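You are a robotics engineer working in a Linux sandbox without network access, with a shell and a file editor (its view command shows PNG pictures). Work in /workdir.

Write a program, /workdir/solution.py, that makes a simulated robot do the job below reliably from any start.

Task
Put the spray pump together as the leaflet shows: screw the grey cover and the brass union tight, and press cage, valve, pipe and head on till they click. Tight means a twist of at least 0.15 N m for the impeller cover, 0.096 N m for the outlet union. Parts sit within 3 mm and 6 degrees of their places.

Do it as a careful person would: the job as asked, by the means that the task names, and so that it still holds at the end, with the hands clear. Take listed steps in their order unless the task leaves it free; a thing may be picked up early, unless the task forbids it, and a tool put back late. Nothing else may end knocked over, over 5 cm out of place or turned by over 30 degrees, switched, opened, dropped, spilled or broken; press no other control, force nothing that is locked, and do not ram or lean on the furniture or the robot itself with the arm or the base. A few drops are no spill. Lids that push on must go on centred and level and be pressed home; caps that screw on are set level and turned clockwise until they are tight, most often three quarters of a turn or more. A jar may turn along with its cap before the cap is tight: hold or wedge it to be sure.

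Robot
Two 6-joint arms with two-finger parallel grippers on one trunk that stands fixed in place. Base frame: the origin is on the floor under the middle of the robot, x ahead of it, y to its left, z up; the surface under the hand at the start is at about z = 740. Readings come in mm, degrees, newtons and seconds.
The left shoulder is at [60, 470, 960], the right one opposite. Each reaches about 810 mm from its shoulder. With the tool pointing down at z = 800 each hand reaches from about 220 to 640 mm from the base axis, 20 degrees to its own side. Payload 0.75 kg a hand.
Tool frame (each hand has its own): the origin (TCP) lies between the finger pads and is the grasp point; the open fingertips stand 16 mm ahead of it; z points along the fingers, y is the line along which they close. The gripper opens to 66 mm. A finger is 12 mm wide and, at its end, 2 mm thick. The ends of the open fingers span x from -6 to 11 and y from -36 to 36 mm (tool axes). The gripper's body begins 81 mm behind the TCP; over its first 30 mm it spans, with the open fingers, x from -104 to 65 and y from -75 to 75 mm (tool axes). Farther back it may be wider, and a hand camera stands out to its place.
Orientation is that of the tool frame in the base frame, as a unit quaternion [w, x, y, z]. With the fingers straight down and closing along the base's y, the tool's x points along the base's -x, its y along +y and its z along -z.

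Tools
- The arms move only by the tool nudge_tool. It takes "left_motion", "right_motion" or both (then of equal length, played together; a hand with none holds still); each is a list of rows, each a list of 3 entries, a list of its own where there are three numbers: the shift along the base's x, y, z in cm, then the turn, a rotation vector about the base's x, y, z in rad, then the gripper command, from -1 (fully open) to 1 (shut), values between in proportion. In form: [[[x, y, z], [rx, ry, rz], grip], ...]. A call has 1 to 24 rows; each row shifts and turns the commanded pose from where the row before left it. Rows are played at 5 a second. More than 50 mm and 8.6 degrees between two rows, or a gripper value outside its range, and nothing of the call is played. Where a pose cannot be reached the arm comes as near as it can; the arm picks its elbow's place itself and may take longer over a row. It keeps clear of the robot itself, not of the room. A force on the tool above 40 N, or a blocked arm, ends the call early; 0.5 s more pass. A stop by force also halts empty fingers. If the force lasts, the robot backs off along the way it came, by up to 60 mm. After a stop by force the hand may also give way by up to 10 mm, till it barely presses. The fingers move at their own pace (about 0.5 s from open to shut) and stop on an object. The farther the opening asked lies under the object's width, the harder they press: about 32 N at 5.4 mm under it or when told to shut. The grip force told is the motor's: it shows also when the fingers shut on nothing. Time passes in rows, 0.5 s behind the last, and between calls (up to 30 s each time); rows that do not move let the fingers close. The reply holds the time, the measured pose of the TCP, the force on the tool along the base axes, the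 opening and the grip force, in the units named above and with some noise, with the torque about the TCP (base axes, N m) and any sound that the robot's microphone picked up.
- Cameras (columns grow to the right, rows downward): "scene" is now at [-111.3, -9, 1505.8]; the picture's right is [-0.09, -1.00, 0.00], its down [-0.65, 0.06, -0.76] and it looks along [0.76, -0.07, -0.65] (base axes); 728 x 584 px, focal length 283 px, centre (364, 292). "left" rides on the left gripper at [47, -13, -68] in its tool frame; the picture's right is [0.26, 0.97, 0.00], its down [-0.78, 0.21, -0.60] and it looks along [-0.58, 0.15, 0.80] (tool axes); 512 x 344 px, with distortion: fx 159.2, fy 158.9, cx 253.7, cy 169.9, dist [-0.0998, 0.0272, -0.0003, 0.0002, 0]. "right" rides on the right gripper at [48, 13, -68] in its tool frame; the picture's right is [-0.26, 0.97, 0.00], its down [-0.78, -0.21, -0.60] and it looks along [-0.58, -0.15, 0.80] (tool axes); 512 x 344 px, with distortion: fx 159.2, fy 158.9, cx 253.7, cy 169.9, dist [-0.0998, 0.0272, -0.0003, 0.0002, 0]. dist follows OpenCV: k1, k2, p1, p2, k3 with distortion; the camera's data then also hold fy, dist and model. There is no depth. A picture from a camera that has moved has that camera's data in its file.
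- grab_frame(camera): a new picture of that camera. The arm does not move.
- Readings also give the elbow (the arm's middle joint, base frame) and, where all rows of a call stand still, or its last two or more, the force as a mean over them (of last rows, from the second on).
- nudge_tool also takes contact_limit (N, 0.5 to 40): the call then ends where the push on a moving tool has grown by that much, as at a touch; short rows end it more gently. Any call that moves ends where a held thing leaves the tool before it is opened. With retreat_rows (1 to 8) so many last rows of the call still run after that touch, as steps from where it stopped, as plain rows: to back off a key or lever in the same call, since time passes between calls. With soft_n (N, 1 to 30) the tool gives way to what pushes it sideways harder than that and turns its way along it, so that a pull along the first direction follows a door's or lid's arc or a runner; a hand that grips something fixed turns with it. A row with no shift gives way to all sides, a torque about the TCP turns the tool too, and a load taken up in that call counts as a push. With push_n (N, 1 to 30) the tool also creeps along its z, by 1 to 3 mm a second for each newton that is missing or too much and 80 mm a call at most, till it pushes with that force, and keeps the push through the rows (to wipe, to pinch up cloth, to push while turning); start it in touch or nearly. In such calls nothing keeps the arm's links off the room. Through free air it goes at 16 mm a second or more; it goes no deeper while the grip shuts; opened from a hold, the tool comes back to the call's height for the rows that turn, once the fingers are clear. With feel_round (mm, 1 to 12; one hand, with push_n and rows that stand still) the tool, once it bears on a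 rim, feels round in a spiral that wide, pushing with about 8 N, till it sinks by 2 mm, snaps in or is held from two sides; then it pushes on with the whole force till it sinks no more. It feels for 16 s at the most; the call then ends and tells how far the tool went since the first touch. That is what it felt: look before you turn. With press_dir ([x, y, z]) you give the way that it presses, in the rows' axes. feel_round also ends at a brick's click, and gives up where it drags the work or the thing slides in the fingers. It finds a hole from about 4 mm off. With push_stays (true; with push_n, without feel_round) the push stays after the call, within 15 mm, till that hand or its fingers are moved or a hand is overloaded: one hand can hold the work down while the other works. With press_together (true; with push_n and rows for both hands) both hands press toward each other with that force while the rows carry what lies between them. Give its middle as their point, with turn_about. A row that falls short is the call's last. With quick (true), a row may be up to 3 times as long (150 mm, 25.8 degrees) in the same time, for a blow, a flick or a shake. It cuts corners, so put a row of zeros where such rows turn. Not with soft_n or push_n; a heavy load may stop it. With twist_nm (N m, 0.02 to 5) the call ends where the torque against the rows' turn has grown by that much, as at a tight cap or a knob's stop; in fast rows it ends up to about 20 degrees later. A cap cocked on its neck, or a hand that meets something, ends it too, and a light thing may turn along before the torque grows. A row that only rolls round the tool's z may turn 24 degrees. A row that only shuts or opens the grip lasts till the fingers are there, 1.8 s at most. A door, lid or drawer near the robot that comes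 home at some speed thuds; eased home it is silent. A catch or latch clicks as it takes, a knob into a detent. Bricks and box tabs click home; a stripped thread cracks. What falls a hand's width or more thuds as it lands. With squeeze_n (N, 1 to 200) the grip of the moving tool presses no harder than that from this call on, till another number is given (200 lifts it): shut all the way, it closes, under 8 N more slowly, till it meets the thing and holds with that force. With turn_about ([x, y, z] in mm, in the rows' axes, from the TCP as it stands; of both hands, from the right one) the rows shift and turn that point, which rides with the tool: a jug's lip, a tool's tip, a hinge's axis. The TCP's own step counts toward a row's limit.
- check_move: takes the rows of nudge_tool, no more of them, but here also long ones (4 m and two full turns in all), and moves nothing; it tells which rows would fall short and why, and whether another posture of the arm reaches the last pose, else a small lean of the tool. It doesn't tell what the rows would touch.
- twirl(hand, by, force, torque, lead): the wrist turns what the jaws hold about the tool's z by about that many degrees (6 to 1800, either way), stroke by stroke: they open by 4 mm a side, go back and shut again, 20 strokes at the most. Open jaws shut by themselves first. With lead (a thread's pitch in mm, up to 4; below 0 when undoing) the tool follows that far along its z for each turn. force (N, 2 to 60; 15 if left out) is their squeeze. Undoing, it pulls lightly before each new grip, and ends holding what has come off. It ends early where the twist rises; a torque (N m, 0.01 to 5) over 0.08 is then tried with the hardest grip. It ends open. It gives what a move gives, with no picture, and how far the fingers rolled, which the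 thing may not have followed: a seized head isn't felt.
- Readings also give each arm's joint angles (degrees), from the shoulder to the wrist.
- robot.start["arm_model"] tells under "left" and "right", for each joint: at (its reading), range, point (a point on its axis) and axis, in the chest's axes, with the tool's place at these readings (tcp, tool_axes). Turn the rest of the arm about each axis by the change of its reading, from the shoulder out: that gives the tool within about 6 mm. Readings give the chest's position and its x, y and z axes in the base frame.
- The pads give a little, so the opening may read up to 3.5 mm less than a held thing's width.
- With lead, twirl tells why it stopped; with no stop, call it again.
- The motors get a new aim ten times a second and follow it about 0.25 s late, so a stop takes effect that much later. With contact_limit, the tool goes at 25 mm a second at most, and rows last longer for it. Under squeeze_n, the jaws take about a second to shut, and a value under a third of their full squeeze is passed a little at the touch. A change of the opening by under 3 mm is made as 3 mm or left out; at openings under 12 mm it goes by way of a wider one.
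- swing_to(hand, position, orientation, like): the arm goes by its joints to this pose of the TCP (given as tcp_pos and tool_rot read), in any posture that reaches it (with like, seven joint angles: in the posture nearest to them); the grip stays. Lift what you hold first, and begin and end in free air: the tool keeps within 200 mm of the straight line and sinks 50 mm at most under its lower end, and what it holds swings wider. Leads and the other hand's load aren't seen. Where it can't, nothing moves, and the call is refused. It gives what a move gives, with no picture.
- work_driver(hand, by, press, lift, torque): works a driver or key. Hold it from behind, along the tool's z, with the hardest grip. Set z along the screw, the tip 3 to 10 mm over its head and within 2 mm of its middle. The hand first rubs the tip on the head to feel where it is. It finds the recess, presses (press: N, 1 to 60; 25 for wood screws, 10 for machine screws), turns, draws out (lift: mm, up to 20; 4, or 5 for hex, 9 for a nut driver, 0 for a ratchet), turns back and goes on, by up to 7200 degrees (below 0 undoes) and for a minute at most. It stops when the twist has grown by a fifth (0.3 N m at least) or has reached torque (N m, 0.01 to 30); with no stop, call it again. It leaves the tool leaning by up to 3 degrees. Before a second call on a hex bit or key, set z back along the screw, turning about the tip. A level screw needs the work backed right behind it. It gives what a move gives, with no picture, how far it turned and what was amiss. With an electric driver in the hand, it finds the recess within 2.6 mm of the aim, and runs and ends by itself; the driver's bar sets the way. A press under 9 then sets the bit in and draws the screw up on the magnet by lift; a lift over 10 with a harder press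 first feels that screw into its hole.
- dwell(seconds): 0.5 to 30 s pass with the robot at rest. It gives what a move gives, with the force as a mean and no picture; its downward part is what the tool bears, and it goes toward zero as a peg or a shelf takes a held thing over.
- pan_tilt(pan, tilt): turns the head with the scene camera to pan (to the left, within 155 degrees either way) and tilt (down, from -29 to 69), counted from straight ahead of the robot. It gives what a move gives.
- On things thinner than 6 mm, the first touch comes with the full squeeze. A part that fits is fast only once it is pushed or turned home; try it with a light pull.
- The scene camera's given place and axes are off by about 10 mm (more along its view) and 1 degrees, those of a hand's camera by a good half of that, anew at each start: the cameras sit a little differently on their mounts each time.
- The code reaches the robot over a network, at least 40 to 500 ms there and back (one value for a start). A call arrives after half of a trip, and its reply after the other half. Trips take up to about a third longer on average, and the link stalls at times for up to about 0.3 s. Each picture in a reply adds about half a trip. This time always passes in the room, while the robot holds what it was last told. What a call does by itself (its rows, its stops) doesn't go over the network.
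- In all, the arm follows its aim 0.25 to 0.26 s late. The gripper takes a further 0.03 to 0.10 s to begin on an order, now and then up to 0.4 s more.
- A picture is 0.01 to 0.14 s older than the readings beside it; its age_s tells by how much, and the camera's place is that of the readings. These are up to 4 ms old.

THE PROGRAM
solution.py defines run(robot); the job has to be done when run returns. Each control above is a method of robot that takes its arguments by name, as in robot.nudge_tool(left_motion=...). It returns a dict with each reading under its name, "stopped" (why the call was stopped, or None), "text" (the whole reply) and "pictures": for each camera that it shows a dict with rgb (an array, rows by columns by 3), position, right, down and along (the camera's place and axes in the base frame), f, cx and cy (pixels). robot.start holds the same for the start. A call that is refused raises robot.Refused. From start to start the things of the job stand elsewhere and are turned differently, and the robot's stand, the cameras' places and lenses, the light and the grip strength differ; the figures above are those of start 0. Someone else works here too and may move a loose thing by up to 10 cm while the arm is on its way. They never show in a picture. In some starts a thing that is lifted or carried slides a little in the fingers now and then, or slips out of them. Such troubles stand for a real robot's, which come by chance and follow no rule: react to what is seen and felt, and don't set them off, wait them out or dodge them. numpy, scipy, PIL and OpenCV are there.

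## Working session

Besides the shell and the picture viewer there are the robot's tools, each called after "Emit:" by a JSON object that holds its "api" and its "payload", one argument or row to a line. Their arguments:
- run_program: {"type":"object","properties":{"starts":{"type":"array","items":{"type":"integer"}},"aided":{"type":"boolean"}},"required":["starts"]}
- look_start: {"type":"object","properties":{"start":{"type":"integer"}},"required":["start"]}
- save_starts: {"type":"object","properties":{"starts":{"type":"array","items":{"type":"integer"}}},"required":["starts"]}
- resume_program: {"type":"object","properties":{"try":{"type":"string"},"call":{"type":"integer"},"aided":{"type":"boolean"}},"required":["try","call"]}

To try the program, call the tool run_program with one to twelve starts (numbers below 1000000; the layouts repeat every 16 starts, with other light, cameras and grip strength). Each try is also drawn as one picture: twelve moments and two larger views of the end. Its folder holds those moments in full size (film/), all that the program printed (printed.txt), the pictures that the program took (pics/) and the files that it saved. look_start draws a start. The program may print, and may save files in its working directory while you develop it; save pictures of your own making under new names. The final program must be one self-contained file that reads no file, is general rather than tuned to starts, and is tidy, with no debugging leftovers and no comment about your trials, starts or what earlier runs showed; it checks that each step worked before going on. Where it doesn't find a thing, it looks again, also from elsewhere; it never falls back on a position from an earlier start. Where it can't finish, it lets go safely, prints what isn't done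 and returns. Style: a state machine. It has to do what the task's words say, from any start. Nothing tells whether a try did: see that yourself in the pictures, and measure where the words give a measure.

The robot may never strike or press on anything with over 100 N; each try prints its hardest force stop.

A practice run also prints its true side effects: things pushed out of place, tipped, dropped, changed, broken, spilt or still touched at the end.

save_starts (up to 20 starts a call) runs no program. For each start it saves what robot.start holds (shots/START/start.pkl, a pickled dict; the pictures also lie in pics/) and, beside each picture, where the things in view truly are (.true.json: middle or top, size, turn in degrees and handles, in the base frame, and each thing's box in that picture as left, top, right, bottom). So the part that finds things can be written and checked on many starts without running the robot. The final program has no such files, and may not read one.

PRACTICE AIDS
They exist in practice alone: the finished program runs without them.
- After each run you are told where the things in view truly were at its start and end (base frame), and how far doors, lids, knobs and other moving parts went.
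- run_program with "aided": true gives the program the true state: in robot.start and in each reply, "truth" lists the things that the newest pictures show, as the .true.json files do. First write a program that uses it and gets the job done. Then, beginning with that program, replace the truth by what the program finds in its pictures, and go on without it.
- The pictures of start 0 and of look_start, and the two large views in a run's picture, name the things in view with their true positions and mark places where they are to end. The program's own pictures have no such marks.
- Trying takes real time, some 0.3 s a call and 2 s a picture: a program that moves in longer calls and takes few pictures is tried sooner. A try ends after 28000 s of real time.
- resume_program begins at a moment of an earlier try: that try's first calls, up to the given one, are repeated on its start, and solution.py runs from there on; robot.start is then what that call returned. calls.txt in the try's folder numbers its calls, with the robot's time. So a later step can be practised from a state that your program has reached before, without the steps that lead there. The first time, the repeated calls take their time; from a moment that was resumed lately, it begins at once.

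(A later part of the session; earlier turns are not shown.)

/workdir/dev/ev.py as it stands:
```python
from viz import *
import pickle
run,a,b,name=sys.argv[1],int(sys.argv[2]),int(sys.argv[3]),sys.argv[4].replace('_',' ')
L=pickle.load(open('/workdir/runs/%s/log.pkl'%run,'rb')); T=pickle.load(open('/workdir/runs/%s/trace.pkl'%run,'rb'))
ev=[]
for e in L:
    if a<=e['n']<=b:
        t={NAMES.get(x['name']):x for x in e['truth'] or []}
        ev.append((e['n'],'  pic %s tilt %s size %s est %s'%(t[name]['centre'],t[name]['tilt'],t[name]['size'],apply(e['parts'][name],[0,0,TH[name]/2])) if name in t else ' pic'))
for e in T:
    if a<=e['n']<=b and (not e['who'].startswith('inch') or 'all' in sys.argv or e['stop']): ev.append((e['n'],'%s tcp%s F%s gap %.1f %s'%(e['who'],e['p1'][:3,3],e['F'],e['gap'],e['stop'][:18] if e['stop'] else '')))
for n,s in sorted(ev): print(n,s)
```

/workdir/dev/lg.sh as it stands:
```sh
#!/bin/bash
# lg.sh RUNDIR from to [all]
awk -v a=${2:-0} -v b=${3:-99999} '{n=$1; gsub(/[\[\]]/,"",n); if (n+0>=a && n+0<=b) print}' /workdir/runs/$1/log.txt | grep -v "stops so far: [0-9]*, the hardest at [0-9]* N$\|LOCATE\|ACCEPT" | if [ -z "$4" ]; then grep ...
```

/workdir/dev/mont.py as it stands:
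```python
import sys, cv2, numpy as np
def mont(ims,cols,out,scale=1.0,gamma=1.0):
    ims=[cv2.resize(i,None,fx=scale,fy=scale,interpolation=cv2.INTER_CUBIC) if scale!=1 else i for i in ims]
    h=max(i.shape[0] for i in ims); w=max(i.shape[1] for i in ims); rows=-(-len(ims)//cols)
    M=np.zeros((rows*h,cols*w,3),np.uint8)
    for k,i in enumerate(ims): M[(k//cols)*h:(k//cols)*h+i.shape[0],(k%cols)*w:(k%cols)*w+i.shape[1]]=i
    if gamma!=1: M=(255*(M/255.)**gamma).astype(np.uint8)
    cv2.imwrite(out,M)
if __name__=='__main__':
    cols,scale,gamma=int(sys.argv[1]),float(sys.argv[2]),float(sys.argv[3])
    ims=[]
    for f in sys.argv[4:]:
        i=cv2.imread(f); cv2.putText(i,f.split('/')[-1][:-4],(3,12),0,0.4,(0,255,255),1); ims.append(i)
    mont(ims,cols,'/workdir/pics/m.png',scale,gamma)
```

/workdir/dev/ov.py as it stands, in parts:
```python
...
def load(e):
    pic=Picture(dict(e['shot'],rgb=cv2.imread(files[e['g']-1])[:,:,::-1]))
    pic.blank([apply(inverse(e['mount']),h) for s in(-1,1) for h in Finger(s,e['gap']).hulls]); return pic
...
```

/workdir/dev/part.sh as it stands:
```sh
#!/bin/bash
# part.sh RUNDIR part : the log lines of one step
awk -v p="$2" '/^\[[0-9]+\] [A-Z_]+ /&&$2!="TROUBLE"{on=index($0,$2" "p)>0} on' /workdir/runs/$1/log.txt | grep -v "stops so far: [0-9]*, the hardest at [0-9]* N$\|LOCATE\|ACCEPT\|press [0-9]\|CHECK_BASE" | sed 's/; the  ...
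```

Emit:
{"api": "run_program", "payload": {
  "starts": [33,39,40,45,48,49,51,54,58,61,62,63],
  "aided": true
}}

```text
start 33: the program ran to its end; ended at 3957 s after 2008 calls; force stops 2, the hardest at 42 N; side effects: none; picture: runs/053_start33/film.png
truly, at the start (base frame, mm): pump body middle [547.0, -74.0, 771.0], turned -175.0 degrees; impeller middle [515.0, 83.0, 774.0], turned 177.0 degrees; seal ring middle [524.0, 199.0, 763.0], turned -94.0 degrees; coarse filter ring middle [650.0, 69.0, 753.0], turned 165.0 degrees; fine filter ring middle [635.0, 195.0, 755.0], turned 24.0 degrees; impeller cover middle [541.0, 310.0, 769.0], turned 59.0 degrees; filter cage middle [625.0, 271.0, 765.0], turned -77.0 degrees; outlet union middle [535.0, -162.0, 753.0], turned 172.0 degrees; check valve middle [510.0, -345.0, 751.0], turned -75.0 degrees; riser pipe middle [597.0, -211.0, 783.0], turned -90.0 degrees; spray head middle [562.0, -307.0, 764.0], turned -83.0 degrees; filter board middle [565.0, 196.0, 752.0], turned -94.0 degrees; riser board middle [559.0, -249.0, 750.0], turned -90.0 degrees
truly, at the end (base frame, mm): pump body middle [291.0, 0.0, 771.0], turned -83.0 degrees; seal ring middle [288.0, 22.0, 794.0], turned -137.0 degrees; coarse filter ring middle [288.0, 22.0, 815.0], turned -92.0 degrees; fine filter ring middle [288.0, 22.0, 828.0], turned -22.0 degrees; impeller cover middle [288.0, 22.0, 815.0], turned -63.0 degrees; filter cage middle [288.0, 22.0, 824.0], turned -121.0 degrees; outlet union middle [296.0, -43.0, 804.0], turned -125.0 degrees; check valve middle [296.0, -43.0, 830.0], turned 9.0 degrees; riser pipe middle [295.0, -45.0, 872.0], turned -62.0 degrees; spray head middle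 [295.0, -46.0, 910.0], turned -44.0 degrees; riser board middle [558.0, -251.0, 750.0], turned -90.0 degrees; filter board middle [565.0, 192.0, 752.0], turned -93.0 degrees
seal: the body is not to be seen
body: the right arm was stopped (stopped in row 6 (right hand): the held thing left the tool; the commanded pose is now the measured one)
seal: the right arm was stopped (stopped in row 8 (right hand): the force on the tool passed its limit at 40 N (the readings are from after the stop); the commanded pose is now the measured one)
cover: turned by 806 degrees to a twist of 0.56 N m
union: turned by 1797 degrees to a twist of 0.00 N m
union: a pose is out of reach
union: the right arm was stopped (stopped in row 6 (right hand): the held thing left the tool; the commanded pose is now the measured one)
union: the fingers do not close on it
union: it is not to be seen at its seat
union: turned by 1123 degrees to a twist of 0.36 N m
The pump is put together.

start 39: the program ran to its end; ended at 1674 s after 965 calls; force stops 0; side effects: none; picture: runs/053_start39/film.png
truly, at the start (base frame, mm): pump body middle [509.0, -32.0, 771.0], turned 136.0 degrees; impeller middle [485.0, 84.0, 774.0], turned -166.0 degrees; seal ring middle [516.0, 181.0, 763.0], turned -92.0 degrees; coarse filter ring middle [639.0, 80.0, 756.0], turned 136.0 degrees; fine filter ring middle [600.0, 178.0, 755.0], turned -92.0 degrees; impeller cover middle [508.0, 258.0, 769.0], turned -88.0 degrees; filter cage middle [625.0, 290.0, 765.0], turned 6.0 degrees; outlet union middle [499.0, -187.0, 762.0], turned -162.0 degrees; check valve middle [509.0, -246.0, 760.0], turned 44.0 degrees; riser pipe middle [607.0, -217.0, 783.0], turned -98.0 degrees; spray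 head middle [570.0, -268.0, 764.0], turned -9.0 degrees; filter board middle [558.0, 179.0, 752.0], turned -92.0 degrees
truly, at the end (base frame, mm): pump body middle [308.0, -7.0, 771.0], turned -84.0 degrees; seal ring middle [305.0, 15.0, 794.0], turned -141.0 degrees; coarse filter ring middle [306.0, 14.0, 815.0], turned 35.0 degrees; fine filter ring middle [306.0, 15.0, 828.0], turned -137.0 degrees; impeller cover middle [306.0, 15.0, 815.0], turned -147.0 degrees; filter cage middle [306.0, 15.0, 824.0], turned -33.0 degrees; outlet union middle [313.0, -50.0, 804.0], turned -112.0 degrees; check valve middle [313.0, -50.0, 829.0], turned 48.0 degrees; riser pipe middle [313.0, -50.0, 871.0], turned -67.0 degrees; spray head middle [313.0, -50.0, 909.0], turned 24.0 degrees; riser board middle [557.0, -255.0, 750.0], turned -95.0 degrees; filter board middle [556.0, 177.0, 752.0], turned -92.0 degrees
cover: turned by 823 degrees to a twist of 0.46 N m
union: turned by 1107 degrees to a twist of 0.36 N m
The pump is put together.

start 40: the program ran to its end; ended at 1761 s after 1041 calls; force stops 0; side effects: none; picture: runs/053_start40/film.png
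truly, at the start (base frame, mm): pump body middle [594.0, -25.0, 771.0], turned -9.0 degrees; impeller middle [486.0, 113.0, 774.0], turned 138.0 degrees; seal ring middle [515.0, 197.0, 763.0], turned -87.0 degrees; coarse filter ring middle [639.0, 136.0, 756.0], turned 51.0 degrees; fine filter ring middle [629.0, 207.0, 755.0], turned -86.0 degrees; impeller cover middle [528.0, 302.0, 769.0], turned 89.0 degrees; filter cage middle [630.0, 295.0, 765.0], turned -161.0 degrees; outlet union middle [498.0, -261.0, 762.0], turned 96.0 degrees; check valve middle [536.0, -142.0, 751.0], turned -105.0 degrees; riser pipe middle [597.0, -211.0, 783.0], turned -90.0 degrees; spray head middle [567.0, -306.0, 764.0], turned -61.0 degrees; folded yellow t-shirt middle [570.0, 777.0, 750.0], turned -91.0 degrees
truly, at the end (base frame, mm): pump body middle [344.0, -3.0, 771.0], turned -73.0 degrees; seal ring middle [339.0, 19.0, 794.0], turned -125.0 degrees; coarse filter ring middle [338.0, 18.0, 815.0], turned -61.0 degrees; fine filter ring middle [338.0, 18.0, 828.0], turned -99.0 degrees; impeller cover middle [338.0, 19.0, 815.0], turned 63.0 degrees; filter cage middle [338.0, 19.0, 824.0], turned 161.0 degrees; outlet union middle [357.0, -44.0, 804.0], turned -121.0 degrees; check valve middle [357.0, -44.0, 830.0], turned -158.0 degrees; riser pipe middle [357.0, -43.0, 872.0], turned -61.0 degrees; spray head middle [357.0, -44.0, 909.0], turned -21.0 degrees; riser board middle [557.0, -248.0, 750.0], turned -89.0 degrees; filter board middle [557.0, 196.0, 752.0], turned -87.0 degrees
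cover: turned by 727 degrees to a twist of 0.67 N m
union: turned by 1161 degrees to a twist of 0.36 N m
The pump is put together.

start 45: the program ran to its end; ended at 1583 s after 830 calls; force stops 0; side effects: none; picture: runs/053_start45/film.png
truly, at the start (base frame, mm): pump body middle [574.0, -93.0, 771.0], turned 66.0 degrees; impeller middle [503.0, 54.0, 774.0], turned -92.0 degrees; seal ring middle [505.0, 133.0, 763.0], turned -92.0 degrees; coarse filter ring middle [603.0, 27.0, 756.0], turned -178.0 degrees; fine filter ring middle [637.0, 111.0, 753.0], turned 89.0 degrees; impeller cover middle [472.0, 245.0, 767.0], turned 17.0 degrees; filter cage middle [608.0, 262.0, 762.0], turned 158.0 degrees; outlet union middle [551.0, -312.0, 762.0], turned 155.0 degrees; check valve middle [472.0, -400.0, 751.0], turned 93.0 degrees; riser pipe middle [596.0, -263.0, 783.0], turned -92.0 degrees; spray head middle [642.0, -381.0, 755.0], turned -16.0 degrees; riser board middle [556.0, -300.0, 750.0], turned -92.0 degrees; filter board middle [547.0, 132.0, 752.0], turned -92.0 degrees
truly, at the end (base frame, mm): pump body middle [301.0, -4.0, 771.0], turned -102.0 degrees; impeller cover middle [305.0, 17.0, 815.0], turned 132.0 degrees; filter cage middle [305.0, 17.0, 824.0], turned 126.0 degrees; check valve middle [472.0, -400.0, 751.0], turned 93.0 degrees; riser pipe middle [596.0, -263.0, 783.0], turned -92.0 degrees; spray head middle [642.0, -381.0, 755.0], turned -16.0 degrees; riser board middle [556.0, -300.0, 750.0], turned -92.0 degrees; filter board middle [547.0, 131.0, 752.0], turned -92.0 degrees; folded yellow t-shirt middle [570.0, 726.0, 750.0], turned -91.0 degrees
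body: the right arm was stopped (stopped in row 13 (right hand): the held thing left the tool; the commanded pose is now the measured one)
cover: it is not to be seen at its seat
cover: turned by 727 degrees to a twist of 0.58 N m
union: it is no longer where it was
Not done: union, valve, pipe, head

start 48: the program ran to its end; ended at 1935 s after 1066 calls; force stops 0; side effects: none; picture: runs/053_start48/film.png
truly, at the start (base frame, mm): pump body middle [536.0, -64.0, 771.0], turned 121.0 degrees; impeller middle [560.0, 102.0, 774.0], turned 70.0 degrees; seal ring middle [527.0, 204.0, 763.0], turned -88.0 degrees; coarse filter ring middle [634.0, 140.0, 756.0], turned -131.0 degrees; fine filter ring middle [611.0, 206.0, 755.0], turned -88.0 degrees; impeller cover middle [500.0, 301.0, 769.0], turned 106.0 degrees; filter cage middle [627.0, 303.0, 765.0], turned 150.0 degrees; outlet union middle [509.0, -301.0, 763.0], turned 124.0 degrees; check valve middle [522.0, -140.0, 751.0], turned 80.0 degrees; riser pipe middle [598.0, -219.0, 783.0], turned -96.0 degrees; spray head middle [579.0, -268.0, 764.0], turned -51.0 degrees; filter board middle [569.0, 205.0, 752.0], turned -88.0 degrees; riser board middle [557.0, -253.0, 750.0], turned -96.0 degrees
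truly, at the end (base frame, mm): pump body middle [303.0, 2.0, 771.0], turned -85.0 degrees; seal ring middle [301.0, 23.0, 794.0], turned -136.0 degrees; coarse filter ring middle [300.0, 23.0, 815.0], turned -37.0 degrees; fine filter ring middle [300.0, 23.0, 828.0], turned -124.0 degrees; impeller cover middle [300.0, 24.0, 815.0], turned 41.0 degrees; filter cage middle [300.0, 24.0, 824.0], turned 106.0 degrees; outlet union middle [307.0, -41.0, 804.0], turned -128.0 degrees; check valve middle [307.0, -41.0, 829.0], turned 57.0 degrees; riser pipe middle [307.0, -41.0, 871.0], turned -66.0 degrees; spray head middle [307.0, -41.0, 909.0], turned -22.0 degrees; riser board middle [552.0, -250.0, 750.0], turned -97.0 degrees; filter board middle [570.0, 200.0, 752.0], turned -89.0 degrees
cover: turned by 737 degrees to a twist of 0.66 N m
union: turned by 1092 degrees to a twist of 0.34 N m
The pump is put together.

start 49: the program ran to its end; ended at 1846 s after 1105 calls; force stops 0; side effects: none; picture: runs/053_start49/film.png
truly, at the start (base frame, mm): pump body middle [547.0, -74.0, 771.0], turned -175.0 degrees; impeller middle [515.0, 83.0, 774.0], turned 177.0 degrees; seal ring middle [524.0, 199.0, 763.0], turned -94.0 degrees; coarse filter ring middle [650.0, 69.0, 753.0], turned 165.0 degrees; fine filter ring middle [635.0, 195.0, 755.0], turned 24.0 degrees; impeller cover middle [541.0, 310.0, 769.0], turned 59.0 degrees; filter cage middle [625.0, 271.0, 765.0], turned -77.0 degrees; outlet union middle [535.0, -162.0, 753.0], turned 172.0 degrees; check valve middle [510.0, -345.0, 751.0], turned -75.0 degrees; riser pipe middle [597.0, -211.0, 783.0], turned -90.0 degrees; spray head middle [562.0, -307.0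, 764.0], turned -83.0 degrees; riser board middle [559.0, -249.0, 750.0], turned -90.0 degrees; filter board middle [565.0, 196.0, 752.0], turned -94.0 degrees
truly, at the end (base frame, mm): pump body middle [306.0, 4.0, 771.0], turned -98.0 degrees; seal ring middle [309.0, 25.0, 794.0], turned -113.0 degrees; coarse filter ring middle [309.0, 25.0, 815.0], turned 152.0 degrees; fine filter ring middle [309.0, 26.0, 828.0], turned 51.0 degrees; impeller cover middle [309.0, 26.0, 815.0], turned 60.0 degrees; filter cage middle [309.0, 26.0, 824.0], turned -145.0 degrees; outlet union middle [300.0, -39.0, 804.0], turned -158.0 degrees; check valve middle [300.0, -39.0, 829.0], turned -112.0 degrees; riser pipe middle [300.0, -39.0, 871.0], turned -61.0 degrees; spray head middle [300.0, -39.0, 909.0], turned -82.0 degrees; riser board middle [557.0, -250.0, 750.0], turned -90.0 degrees; filter board middle [564.0, 195.0, 752.0], turned -93.0 degrees
cover: turned by 729 degrees to a twist of 0.65 N m
union: turned by 1155 degrees to a twist of 0.45 N m
The pump is put together.

start 51: the program ran to its end; ended at 1859 s after 1018 calls; force stops 0; side effects: none; picture: runs/053_start51/film.png
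truly, at the start (base frame, mm): pump body middle [593.0, -44.0, 771.0], turned 16.0 degrees; impeller middle [481.0, 110.0, 774.0], turned -2.0 degrees; seal ring middle [517.0, 186.0, 763.0], turned -90.0 degrees; coarse filter ring middle [592.0, 68.0, 756.0], turned -97.0 degrees; fine filter ring middle [579.0, 202.0, 755.0], turned 101.0 degrees; impeller cover middle [517.0, 269.0, 769.0], turned -90.0 degrees; filter cage middle [596.0, 285.0, 765.0], turned -59.0 degrees; outlet union middle [548.0, -190.0, 762.0], turned 163.0 degrees; check valve middle [498.0, -336.0, 753.0], turned 158.0 degrees; riser pipe middle [597.0, -211.0, 783.0], turned -90.0 degrees; spray head middle [557.0, -314.0, 764.0], turned 60.0 degrees; filter board middle [559.0, 186.0, 752.0], turned -90.0 degrees; riser board middle [559.0, -249.0, 750.0], turned -90.0 degrees
truly, at the end (base frame, mm): pump body middle [315.0, 0.0, 771.0], turned -89.0 degrees; seal ring middle [316.0, 22.0, 794.0], turned -165.0 degrees; coarse filter ring middle [314.0, 22.0, 815.0], turned -140.0 degrees; fine filter ring middle [314.0, 22.0, 828.0], turned 68.0 degrees; impeller cover middle [315.0, 22.0, 815.0], turned -141.0 degrees; filter cage middle [315.0, 22.0, 824.0], turned -119.0 degrees; outlet union middle [316.0, -43.0, 804.0], turned -129.0 degrees; check valve middle [316.0, -43.0, 829.0], turned 66.0 degrees; riser pipe middle [316.0, -44.0, 871.0], turned -59.0 degrees; spray head middle [316.0, -44.0, 909.0], turned 82.0 degrees; riser board middle [557.0, -251.0, 750.0], turned -88.0 degrees; filter board middle [559.0, 183.0, 752.0], turned -89.0 degrees
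cover: turned by 728 degrees to a twist of 0.58 N m
union: turned by 1124 degrees to a twist of 0.46 N m
The pump is put together.

start 54: the program ran to its end; ended at 2226 s after 1343 calls; force stops 1, the hardest at 40 N; side effects: none; picture: runs/053_start54/film.png
truly, at the start (base frame, mm): pump body middle [525.0, -106.0, 771.0], turned 170.0 degrees; impeller middle [465.0, 91.0, 765.0], turned 176.0 degrees; seal ring middle [517.0, 186.0, 763.0], turned -90.0 degrees; coarse filter ring middle [573.0, 91.0, 756.0], turned -132.0 degrees; fine filter ring middle [622.0, 160.0, 755.0], turned 80.0 degrees; impeller cover middle [517.0, 269.0, 769.0], turned -90.0 degrees; filter cage middle [601.0, 269.0, 765.0], turned -90.0 degrees; outlet union middle [568.0, -203.0, 762.0], turned -3.0 degrees; check valve middle [552.0, -263.0, 760.0], turned 13.0 degrees; riser pipe middle [603.0, -214.0, 783.0], turned -93.0 degrees; spray head middle [720.0, -198.0, 755.0], turned 107.0 degrees; filter board middle [559.0, 186.0, 752.0], turned -90.0 degrees
truly, at the end (base frame, mm): pump body middle [318.0, -6.0, 771.0], turned -86.0 degrees; seal ring middle [316.0, 15.0, 794.0], turned -138.0 degrees; coarse filter ring middle [316.0, 16.0, 815.0], turned 177.0 degrees; fine filter ring middle [316.0, 16.0, 828.0], turned 46.0 degrees; impeller cover middle [316.0, 16.0, 815.0], turned -118.0 degrees; filter cage middle [316.0, 16.0, 824.0], turned -147.0 degrees; outlet union middle [321.0, -49.0, 804.0], turned 142.0 degrees; check valve middle [321.0, -49.0, 829.0], turned -73.0 degrees; riser pipe middle [321.0, -49.0, 871.0], turned -67.0 degrees; spray head middle [321.0, -49.0, 909.0], turned 141.0 degrees; riser board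 middle [560.0, -250.0, 750.0], turned -93.0 degrees; filter board middle [557.0, 184.0, 752.0], turned -91.0 degrees
cover: turned by 729 degrees to a twist of 0.48 N m
union: turned by 1108 degrees to a twist of 0.41 N m
The pump is put together.

start 58: the program ran to its end; ended at 2178 s after 1064 calls; force stops 0; side effects: none; picture: runs/053_start58/film.png
truly, at the start (base frame, mm): pump body middle [538.0, -60.0, 771.0], turned -37.0 degrees; impeller middle [529.0, 112.0, 774.0], turned -114.0 degrees; seal ring middle [534.0, 219.0, 763.0], turned -80.0 degrees; coarse filter ring middle [607.0, 134.0, 756.0], turned 29.0 degrees; fine filter ring middle [626.0, 246.0, 755.0], turned 133.0 degrees; impeller cover middle [489.0, 297.0, 769.0], turned 82.0 degrees; filter cage middle [603.0, 315.0, 765.0], turned -80.0 degrees; outlet union middle [508.0, -173.0, 753.0], turned 70.0 degrees; check valve middle [494.0, -331.0, 760.0], turned -38.0 degrees; riser pipe middle [601.0, -220.0, 783.0], turned -87.0 degrees; spray head middle [580.0, -312.0, 764.0], turned -109.0 degrees; filter board middle [576.0, 226.0, 752.0], turned -80.0 degrees; riser board middle [565.0, -260.0, 750.0], turned -87.0 degrees
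truly, at the end (base frame, mm): pump body middle [325.0, 0.0, 771.0], turned -84.0 degrees; seal ring middle [323.0, 22.0, 794.0], turned -140.0 degrees; coarse filter ring middle [322.0, 21.0, 815.0], turned -8.0 degrees; fine filter ring middle [323.0, 21.0, 828.0], turned 102.0 degrees; impeller cover middle [323.0, 22.0, 815.0], turned 41.0 degrees; filter cage middle [323.0, 22.0, 824.0], turned -126.0 degrees; outlet union middle [330.0, -42.0, 804.0], turned 121.0 degrees; check valve middle [330.0, -43.0, 829.0], turned -55.0 degrees; riser pipe middle [330.0, -43.0, 872.0], turned -57.0 degrees; spray head middle [330.0, -43.0, 909.0], turned -70.0 degrees; riser board middle [566.0, -260.0, 750.0], turned -87.0 degrees; filter board middle [575.0, 225.0, 752.0], turned -80.0 degrees
cover: turned by 736 degrees to a twist of 0.51 N m
blue ring: it is no longer where it was
union: turned by 1156 degrees to a twist of 0.39 N m
The pump is put together.

start 61: the program ran to its end; ended at 1494 s after 1049 calls; force stops 0; side effects: none; picture: runs/053_start61/film.png
truly, at the start (base frame, mm): pump body middle [574.0, -93.0, 771.0], turned 66.0 degrees; impeller middle [503.0, 54.0, 774.0], turned -92.0 degrees; seal ring middle [505.0, 133.0, 763.0], turned -92.0 degrees; coarse filter ring middle [603.0, 27.0, 756.0], turned -178.0 degrees; fine filter ring middle [637.0, 111.0, 753.0], turned 89.0 degrees; impeller cover middle [472.0, 245.0, 767.0], turned 17.0 degrees; filter cage middle [608.0, 262.0, 762.0], turned 158.0 degrees; outlet union middle [551.0, -312.0, 762.0], turned 155.0 degrees; check valve middle [472.0, -400.0, 751.0], turned 93.0 degrees; riser pipe middle [596.0, -263.0, 783.0], turned -92.0 degrees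; spray head middle [642.0, -381.0, 755.0], turned -16.0 degrees; folded yellow t-shirt middle [570.0, 726.0, 750.0], turned -91.0 degrees
truly, at the end (base frame, mm): pump body middle [305.0, -1.0, 771.0], turned -112.0 degrees; seal ring middle [314.0, 20.0, 794.0], turned -149.0 degrees; coarse filter ring middle [313.0, 19.0, 815.0], turned 68.0 degrees; fine filter ring middle [313.0, 19.0, 828.0], turned -40.0 degrees; impeller cover middle [313.0, 19.0, 815.0], turned -30.0 degrees; filter cage middle [313.0, 19.0, 824.0], turned 120.0 degrees; outlet union middle [289.0, -41.0, 804.0], turned -113.0 degrees; check valve middle [289.0, -41.0, 829.0], turned -9.0 degrees; riser pipe middle [289.0, -41.0, 871.0], turned -41.0 degrees; spray head middle [289.0, -41.0, 909.0], turned 45.0 degrees; riser board middle [556.0, -300.0, 750.0], turned -92.0 degrees; filter board middle [546.0, 135.0, 752.0], turned -92.0 degrees; folded yellow t-shirt middle [570.0, 726.0, 750.0], turned -91.0 degrees
cover: turned by 741 degrees to a twist of 0.50 N m
union: turned by 1134 degrees to a twist of 0.39 N m
The pump is put together.

start 62: the program ran to its end; ended at 1473 s after 940 calls; force stops 0; side effects: none; picture: runs/053_start62/film.png
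truly, at the start (base frame, mm): pump body middle [599.0, -57.0, 771.0], turned 37.0 degrees; impeller middle [550.0, 103.0, 774.0], turned -7.0 degrees; seal ring middle [515.0, 186.0, 763.0], turned -87.0 degrees; coarse filter ring middle [636.0, 88.0, 756.0], turned 77.0 degrees; fine filter ring middle [596.0, 208.0, 755.0], turned 97.0 degrees; impeller cover middle [475.0, 259.0, 769.0], turned 23.0 degrees; filter cage middle [645.0, 295.0, 762.0], turned -111.0 degrees; outlet union middle [550.0, -264.0, 762.0], turned 5.0 degrees; check valve middle [544.0, -302.0, 760.0], turned 98.0 degrees; riser pipe middle [590.0, -219.0, 783.0], turned -91.0 degrees; spray head middle [603.0, -278.0, 764.0], turned 160.0 degrees; filter board middle [557.0, 188.0, 752.0], turned -87.0 degrees; riser board middle [551.0, -256.0, 750.0], turned -91.0 degrees
truly, at the end (base frame, mm): pump body middle [313.0, 11.0, 771.0], turned -62.0 degrees; seal ring middle [303.0, 30.0, 794.0], turned -140.0 degrees; coarse filter ring middle [302.0, 30.0, 815.0], turned -24.0 degrees; fine filter ring middle [301.0, 30.0, 828.0], turned 68.0 degrees; impeller cover middle [302.0, 30.0, 815.0], turned 0.0 degrees; filter cage middle [302.0, 30.0, 824.0], turned 87.0 degrees; outlet union middle [333.0, -27.0, 804.0], turned -136.0 degrees; check valve middle [333.0, -27.0, 829.0], turned 50.0 degrees; riser pipe middle [333.0, -27.0, 871.0], turned -62.0 degrees; spray head middle [333.0, -26.0, 909.0], turned -160.0 degrees; riser board middle [551.0, -255.0, 750.0], turned -91.0 degrees; filter board middle [557.0, 187.0, 752.0], turned -87.0 degrees
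cover: turned by 721 degrees to a twist of 0.60 N m
union: turned by 1082 degrees to a twist of 0.37 N m
The pump is put together.

start 63: the program ran to its end; ended at 2022 s after 1152 calls; force stops 0; side effects: none; picture: runs/053_start63/film.png
truly, at the start (base frame, mm): pump body middle [559.0, -48.0, 771.0], turned 131.0 degrees; impeller middle [553.0, 112.0, 774.0], turned 179.0 degrees; seal ring middle [517.0, 186.0, 763.0], turned -90.0 degrees; coarse filter ring middle [622.0, 155.0, 756.0], turned 169.0 degrees; fine filter ring middle [465.0, 90.0, 752.0], turned 20.0 degrees; impeller cover middle [497.0, 320.0, 766.0], turned -139.0 degrees; filter cage middle [605.0, 304.0, 765.0], turned -28.0 degrees; outlet union middle [553.0, -210.0, 762.0], turned 165.0 degrees; check valve middle [468.0, -244.0, 753.0], turned 90.0 degrees; riser pipe middle [591.0, -211.0, 783.0], turned -82.0 degrees; spray head middle [506.0, -289.0, 764.0], turned 56.0 degrees; riser board middle [558.0, -254.0, 750.0], turned -82.0 degrees; filter board middle [559.0, 186.0, 752.0], turned -90.0 degrees
truly, at the end (base frame, mm): pump body middle [314.0, 4.0, 771.0], turned -90.0 degrees; seal ring middle [315.0, 26.0, 794.0], turned -139.0 degrees; coarse filter ring middle [314.0, 26.0, 815.0], turned 28.0 degrees; fine filter ring middle [314.0, 26.0, 828.0], turned -80.0 degrees; impeller cover middle [314.0, 26.0, 815.0], turned -133.0 degrees; filter cage middle [314.0, 26.0, 824.0], turned -32.0 degrees; outlet union middle [314.0, -39.0, 804.0], turned -126.0 degrees; check valve middle [314.0, -39.0, 829.0], turned -172.0 degrees; riser pipe middle [314.0, -39.0, 871.0], turned -46.0 degrees; spray head middle [504.0, -293.0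, 764.0], turned 56.0 degrees; riser board middle [558.0, -255.0, 750.0], turned -82.0 degrees; filter board middle [558.0, 189.0, 752.0], turned -91.0 degrees
cover: turned by 726 degrees to a twist of 0.64 N m
union: turned by 1094 degrees to a twist of 0.42 N m
head: there is no way to take it
head: there is no way to take it
head: there is no way to take it
head: there is no way to take it
head: there is no way to take it
head: there is no way to take it
head: there is no way to take it
head: there is no way to take it
head: there is no way to take it
head: there is no way to take it
head: there is no way to take it
head: there is no way to take it
Not done: head
```

```bash
cd /workdir; f(){ dev/lg.sh 053_start$1 $2 $3 | grep -v "CHECK_BASE\|RECOVER\|FETCH" | cut -c1-150; echo; }; dev/part.sh 053_start63 head | head -8; dev/part.sh 053_start45 union | head -30; dev/part.sh 053_start45 body | head -30
```

```text
[998] adopt head est[750 -149 764]/55/-166 true[504 -293 764]/0/-34
[998] ASSESS head est[750 -149 764]/55/-166 true[504 -293 764]/0/-34
[998] FETCH head t=1676
[998] TROUBLE fetch there is no way to take it
[998] RECOVER head est[750 -149 764]/55/-166 true[504 -293 764]/0/-34
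[1011] adopt head est[751 -149 766]/66/-173 true[504 -293 764]/0/-34
[1011] ASSESS head est[751 -149 766]/66/-173 true[504 -293 764]/0/-34
[1011] FETCH head t=1705
[677] adopt union est[549 -318 755]/87/65 true[551 -312 762]/90/65
[677] ASSESS union est[549 -318 755]/87/65 true[551 -312 762]/90/65
[677] FETCH union t=1206
[677] hold right slant 90 cost 28 stage 16
[680] unseen union unio 0.06/68/0.3
[682] unseen union unio 0.02/64/1.0
[682] TROUBLE fetch it is no longer where it was
[682] RECOVER union est[550 -318 755]/87/65 true[520 -297 762]/90/-88
[685] ! heard: thud
[701] adopt pipe est[597 -269 781]/1/-126 true[596 -263 783]/0/178
[701] adopt valve est[471 -403 752]/92/2 true[472 -400 751]/90/3
[705] adopt head est[641 -386 757]/1/146 true[642 -381 755]/0/-106
[716] adopt union est[648 -392 758]/88/15 true[34 -190 59]/90/112
[734] adopt union est[646 -385 757]/90/100 true[34 -190 59]/90/112
[747] adopt union est[648 -397 757]/89/41 true[34 -190 59]/90/112
[771] adopt union est[641 -398 761]/89/48 true[34 -190 59]/90/112
[791] adopt union est[652 -399 759]/90/114 true[34 -190 59]/90/112
[828] FINISH union t=1577
[0] PREPARE body t=0
[12] SURVEY body t=16
[16] adopt union est[549 -308 754]/88/65 true[551 -312 762]/90/65
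[16] adopt pipe est[594 -263 782]/2/-78 true[596 -263 783]/0/178
[16] adopt valve est[469 -396 752]/92/3 true[472 -400 751]/90/3
[18] adopt head est[632 -377 760]/1/-163 true[642 -381 755]/0/-106
[20] adopt blue ring est[610 21 754]/2/-151 true[603 27 756]/0/92
[20] adopt body est[574 -103 771]/0/64 true[574 -93 771]/0/66
[20] adopt cage est[569 -64 769]/87/154 true[608 262 762]/16/68
[23] adopt seal est[503 132 765]/1/99 true[505 133 763]/0/178
[25] adopt white ring est[643 110 755]/21/-0 true[637 111 753]/23/-1
[25] adopt impeller est[504 55 773]/14/72 true[503 54 774]/0/178
[27] adopt cover est[477 244 765]/17/134 true[472 245 767]/17/-73
[34] adopt body est[575 -100 772]/0/66 true[574 -93 771]/0/66
[34] ASSESS body est[575 -100 772]/0/66 true[574 -93 771]/0/66
[34] FETCH body t=106
[34] hold right slant -20 cost 24 stage 60.5
[52] took gap 39.7 F -0.9 pad[-21.6 0.9 60.5] axis[20 0 -53] body 0.79/197/1.9
[54] held gap 39.4 F -6.7 est[570 -100 811]/2/66 true[571 -94 809]/1/66 pad[-21.2 1.1 61.7] axis[20 0 -53] body 0.76/194/1.6
[54] SET_DOWN body t=140
[56] ! r13 LEFT
[57] TROUBLE set_down the right arm was stopped (r13 LEFT
[57] RECOVER body est[302 2 818]/1/-105 true[298 0 771]/0/-103
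[64] adopt body est[297 -3 772]/0/-104 true[298 0 771]/0/-103
[64] ASSESS body est[297 -3 772]/0/-104 true[298 0 771]/0/-103
```

View /workdir/runs/053_start45/film.png

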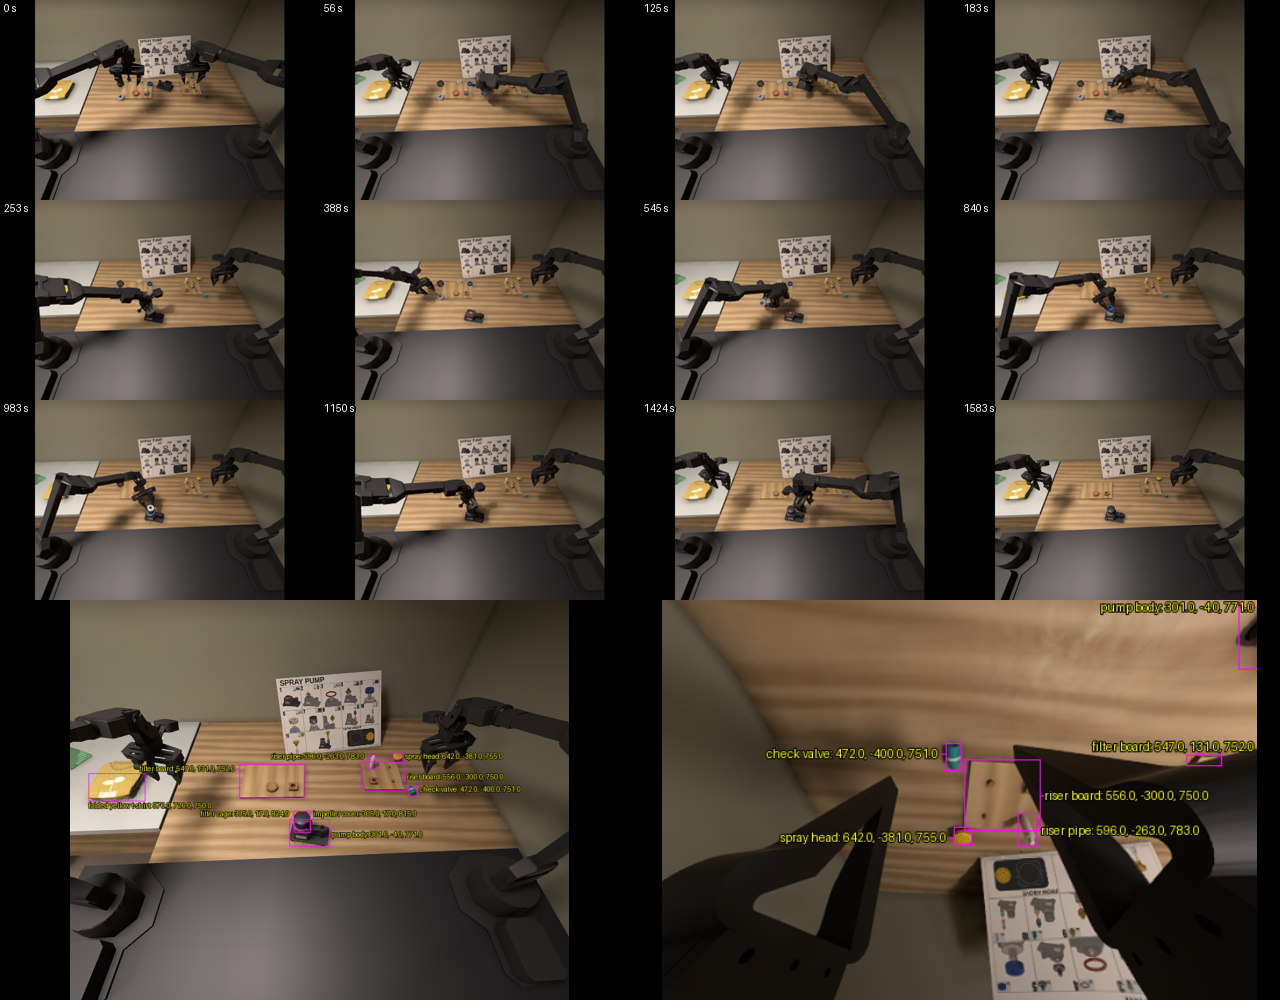

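```bash
cd /workdir/dev; python3 ev.py 053_start45 670 690 union all | cut -c1-150; sed -n '670,688p' ../runs/053_start45/calls.txt | cut -c1-100; python3 - <<'E'
from viz import *
import pickle
L=pickle.load(open('/workdir/runs/053_start45/log.pkl','rb'))
print([(e['n'],e['g']) for e in L if 670<e['n']<692])
E
ls ../runs/053_start45/pics | head -3
```

```text
670 follow<move tcp[303.9  44.3 899.5] F[-3.6  2.1 -0.6] gap 65.6 
671   pic [551.0, -312.0, 762.0] tilt 90 size [26.0, 25.0, 34.0] est [ 549.3 -316.8  761.3]
673 follow<move tcp[401.2 400.6 955.2] F[ 2.3 -1.  -0.3] gap 65.6 
674 follow<move tcp[ 554.7 -330.3  844. ] F[-5.  -2.5  1.1] gap 65.9 
675   pic [551.0, -312.0, 762.0] tilt 90 size [26.0, 25.0, 34.0] est [ 549.3 -316.7  761.3]
676 follow<move tcp[ 532.  -317.7  846.8] F[ 3.3  1.6 -1.7] gap 65.9 
677   pic [551.0, -312.0, 762.0] tilt 90 size [26.0, 25.0, 34.0] est [ 549.4 -316.8  761.3]
679 follow<move tcp[ 550.5 -318.4  811. ] F[-5.4 -0.9 -0.2] gap 41.0 
680   pic [523.0, -297.0, 762.0] tilt 90 size [26.0, 25.0, 34.0] est [ 549.4 -318.2  754.6]
681 follow<move tcp[ 549.7 -317.3  787. ] F[1.2 0.3 1.4] gap 41.0 
682   pic [520.0, -297.0, 762.0] tilt 90 size [26.0, 25.0, 34.0] est [ 549.6 -318.2  754.7]
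683 open_to<recover tcp[ 548.9 -317.   785.6] F[-2.7  0.3  1.5] gap 49.9 
684 follow<move tcp[ 546.3 -318.4  820.6] F[ 0.   0.4 -2.2] gap 49.9 
685 follow<move tcp[309.6 -18.3 893.6] F[ 0.4  0.  -2.3] gap 65.9 
686   pic [34.0, -190.0, 59.0] tilt 90 size [26.0, 25.0, 34.0] est [ 549.7 -318.2  754.7]
687 follow<move tcp[ 556.7 -336.   842.7] F[-2.9 -1.2  0.1] gap 65.9 
688   pic [34.0, -190.0, 59.0] tilt 90 size [26.0, 25.0, 34.0] est [ 550.1 -318.   754.7]
689 follow<move tcp[ 534.9 -315.4  840.7] F[ 6.1  0.8 -0.9] gap 65.9 
690   pic [34.0, -190.0, 59.0] tilt 90 size [26.0, 25.0, 34.0] est [ 550.3 -318.   754.6]
670 1189.3 s nudge_tool
671 1189.6 s grab_frame
672 1196.0 s nudge_tool
673 1197.8 s nudge_tool
674 1200.2 s nudge_tool
675 1200.5 s grab_frame
676 1205.8 s nudge_tool
677 1206.1 s grab_frame
678 1213.2 s nudge_tool
679 1214.8 s nudge_tool
680 1215.1 s grab_frame
681 1217.3 s nudge_tool
682 1217.6 s grab_frame
683 1219.4 s nudge_tool
684 1221.9 s nudge_tool
685 1225.7 s nudge_tool
686 1226.0 s grab_frame
687 1230.3 s nudge_tool
688 1230.5 s grab_frame
[(671, 158), (675, 159), (677, 160), (680, 161), (682, 162), (686, 163), (688, 164), (690, 165)]
000_left.json
000_left.png
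000_right.json
```

```bash
cd /workdir; f(){ dev/lg.sh 053_start$1 $2 $3 | grep -v "CHECK_BASE\|RECOVER\|FETCH" | cut -c1-140; echo; }; grep -n "TROUBLE\|SCREW" runs/053_start33/log.txt | cut -c1-90; f 33 140 420 | head -70
```

```text
77:[287] TROUBLE insert the body is not to be seen
103:[353] TROUBLE fetch the right arm was stopped (stopped in row 6 (right hand): the held
154:[647] TROUBLE fetch the right arm was stopped (stopped in row 8 (right hand): the forc
178:[724] SCREW cover t=1572 cpu=182
287:[1210] SCREW union t=2426 cpu=222
299:[1324] UNSCREW union t=2697 cpu=230
316:[1421] TROUBLE insert a pose is out of reach
330:[1457] TROUBLE fetch the right arm was stopped (stopped in row 6 (right hand): the hel
350:[1525] SCREW union t=3064 cpu=245
357:[1578] TROUBLE screw the fingers do not close on it
364:[1590] TROUBLE locate it is not to be seen at its seat
381:[1655] SCREW union t=3308 cpu=259
[140] held gap 7.5 F 0.7 est[0.9 -0.7 35]/1 true[0.9 -0.6 34]/4 pad[0 0.4 40.8] axis[-18 -1 -54] impe 0.68/44/1.3 body 0.74/227/1.3
[152] ASSESS impeller est[-0.5 0.4 16.5]/1 true[0.3 0.4 16]/0
[156] adopt seal est[524 195 764]/2/-102 true[524 199 763]/0/176
[156] ASSESS seal est[524 195 764]/2/-102 true[524 199 763]/0/176
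[156] hold left slant 0 cost 3 direct 4.8
[179] touch F [-0.1 0.8 9.7] short by [1.1 -1 3.5]
[180] took gap 3.7 F 4.2 pad[6.7 21 2.3] axis[0 -1 -57] seal 0.91/78/0.7
[182] held gap 3.7 F -2.7 est[521 193 805]/14/78 true[521 195 805]/13/175 pad[6.6 21.8 4.6] axis[1 4 -57] seal 0.90/63/1.0
[182] INSERT seal t=384
[184] held gap 3.7 F -2.1 est[-1.2 -9.6 92.4]/6 true[-0.7 -8.6 93.2]/7 pad[6.6 21.7 5.4] axis[0 4 -57] seal 0.72/65/0.7 body 0.67/253/0.7
[206] touch F [-1.3 0.3 5.3] short by [0.4 -0.5 3.2]
[207] held gap 3.7 F 5.3 est[-0.1 -0.4 59.8]/7 true[0.3 -0.6 60.2]/9 pad[6.6 22 4.9] axis[-1 4 -57] seal 0.86/48/0.6 body 0.72/186/0.9
[214] ASSESS seal est[-0.3 0.7 54.9]/1 true[0.3 -0.6 52.2]/0
[214] PUSH seal t=432
[233] ASSESS seal est[-0.1 0.2 54.9]/1 true[0.3 -0.6 52.2]/0
[233] PUSH seal t=465
[252] ASSESS seal est[-0.2 0.4 55.1]/1 true[0.3 0.4 52.2]/0
[252] hold right slant 0 cost 9 direct 4.8
[281] touch F [-0.1 0.3 7.5] short by [-0.1 0.9 1.7]
[282] took gap 15.4 F 11.4 pad[5.6 -21.7 1.4] axis[0 0 -57] seal 0.82/60/0.8
[284] jump seal 2.7/10 est[-5.2 -7.4 87.5]/17 true[0.8 -3.4 84.2]/10 seal 0.79/63/2.4
[284] held gap 7.9 F -6.5 est[-5.3 -6.6 87.7]/17 true[0.8 -3.4 84.2]/10 pad[6.6 -19.1 2.6] axis[8 -6 -56] seal 0.79/63/2.4
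[284] INSERT seal t=553
[287] unseen body body 0.18/262/1.4
[287] held gap 7.9 F -3.5 est[-8.2 -7.5 96]/11 true[-0.4 -6.6 92.2]/16 pad[6.7 -19.4 1.3] axis[5 -4 -57] seal 0.70/64/1.4 body 0.18/262/1.4
[287] TROUBLE insert the body is not to be seen
[289] held gap 7.9 F -6.3 est[-9 -8.8 129.9]/12 true[-0.4 -6.6 125.2]/16 pad[6.8 -19.3 -0.1] axis[5 -3 -57] seal 0.72/64/1.0
[292] adopt seal est[387 -201 813]/30/113 true[393 -201 806]/19/-174
[292] held gap 5.5 F -1.5 est[387 -201 813]/30/113 true[393 -201 806]/19/-174 pad[5.9 -17.4 -1.1] axis[11 -15 -54] seal 0.73/55/2.5
[293] ! stopped in row 8 (right hand): the force on the tool passed its limit at 42 N (the readings are from after the stop)
[298] unseen body body 0.01/255/0.3
[301] unseen body body 0.01/282/0.3
[322] adopt body est[414 -229 772]/0/-23 true[419 -228 776]/4/-21
[324] adopt valve est[505 -345 753]/92/-164 true[510 -345 751]/90/-165
[324] adopt union est[529 -163 757]/92/88 true[535 -162 753]/100/82
[326] adopt head est[561 -311 759]/1/82 true[562 -307 764]/0/-173
[326] adopt pipe est[622 188 761]/109/59 true[597 -211 783]/0/-180
[326] adopt white ring est[639 197 750]/2/-127 true[634 192 755]/0/-66
[326] adopt cover est[545 318 764]/2/-133 true[541 308 769]/0/-31
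[326] adopt cage est[629 274 759]/1/-92 true[625 268 765]/0/-167
[326] adopt body est[414 -229 772]/1/-21 true[419 -228 776]/4/-21
[328] adopt blue ring est[654 69 753]/0/117 true[651 67 753]/18/79
[330] adopt body est[411 -230 772]/1/-21 true[419 -228 776]/4/-21
[330] ASSESS body est[411 -230 772]/1/-21 true[419 -228 776]/4/-21
[330] hold right slant 10 cost 7 stage 60.5
[351] took gap 48.6 F 1.8 pad[-21.4 -0.7 58.1] axis[-10 1 -56] body 0.70/240/2.6
[352] ! stopped in row 6 (right hand): the held thing left the tool
[353] TROUBLE fetch the right arm was stopped (stopped in row 6 (right hand): the held thing left the tool
[362] adopt body est[412 -229 772]/1/-19 true[419 -228 776]/4/-21
[362] ASSESS body est[412 -229 772]/1/-19 true[419 -228 776]/4/-21
[362] hold right slant -10 cost 9 stage 60.5
[380] adopt body est[411 -231 772]/1/-26 true[419 -228 776]/4/-21
[382] jump body 3.1/0 est[413 -229 772]/1/-24 true[419 -225 776]/4/-20 body 0.37/221/2.3
[382] took gap 44.0 F 0.8 pad[-22 -1.2 60.6] axis[10 -0 -56] body 0.37/221/2.3
[384] jump body 3.3/3 est[408 -228 822]/2/-22 true[413 -227 824]/3/-21 body 0.63/222/4.1
[384] held gap 43.8 F -6.9 est[407 -228 822]/2/-22 true[413 -227 824]/3/-21 pad[-20.1 -1.8 59.3] axis[9 -3 -56] body 0.63/222/4.1
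[384] SET_DOWN body t=793
[388] held gap 43.8 F -2.9 est[308 3 813]/2/-86 true[310 4 815]/4/-85 pad[-19.5 -1 60.1] axis[8 -2 -56] body 0.74/222/2.7
[394] touch F [0.4 -1.3 4.6] short by [1.1 0.9 4.8]
[402] adopt body est[305 3 771]/0/-86 true[307 3 771]/0/-85
[402] ASSESS body est[305 3 771]/0/-86 true[307 3 771]/0/-85
```

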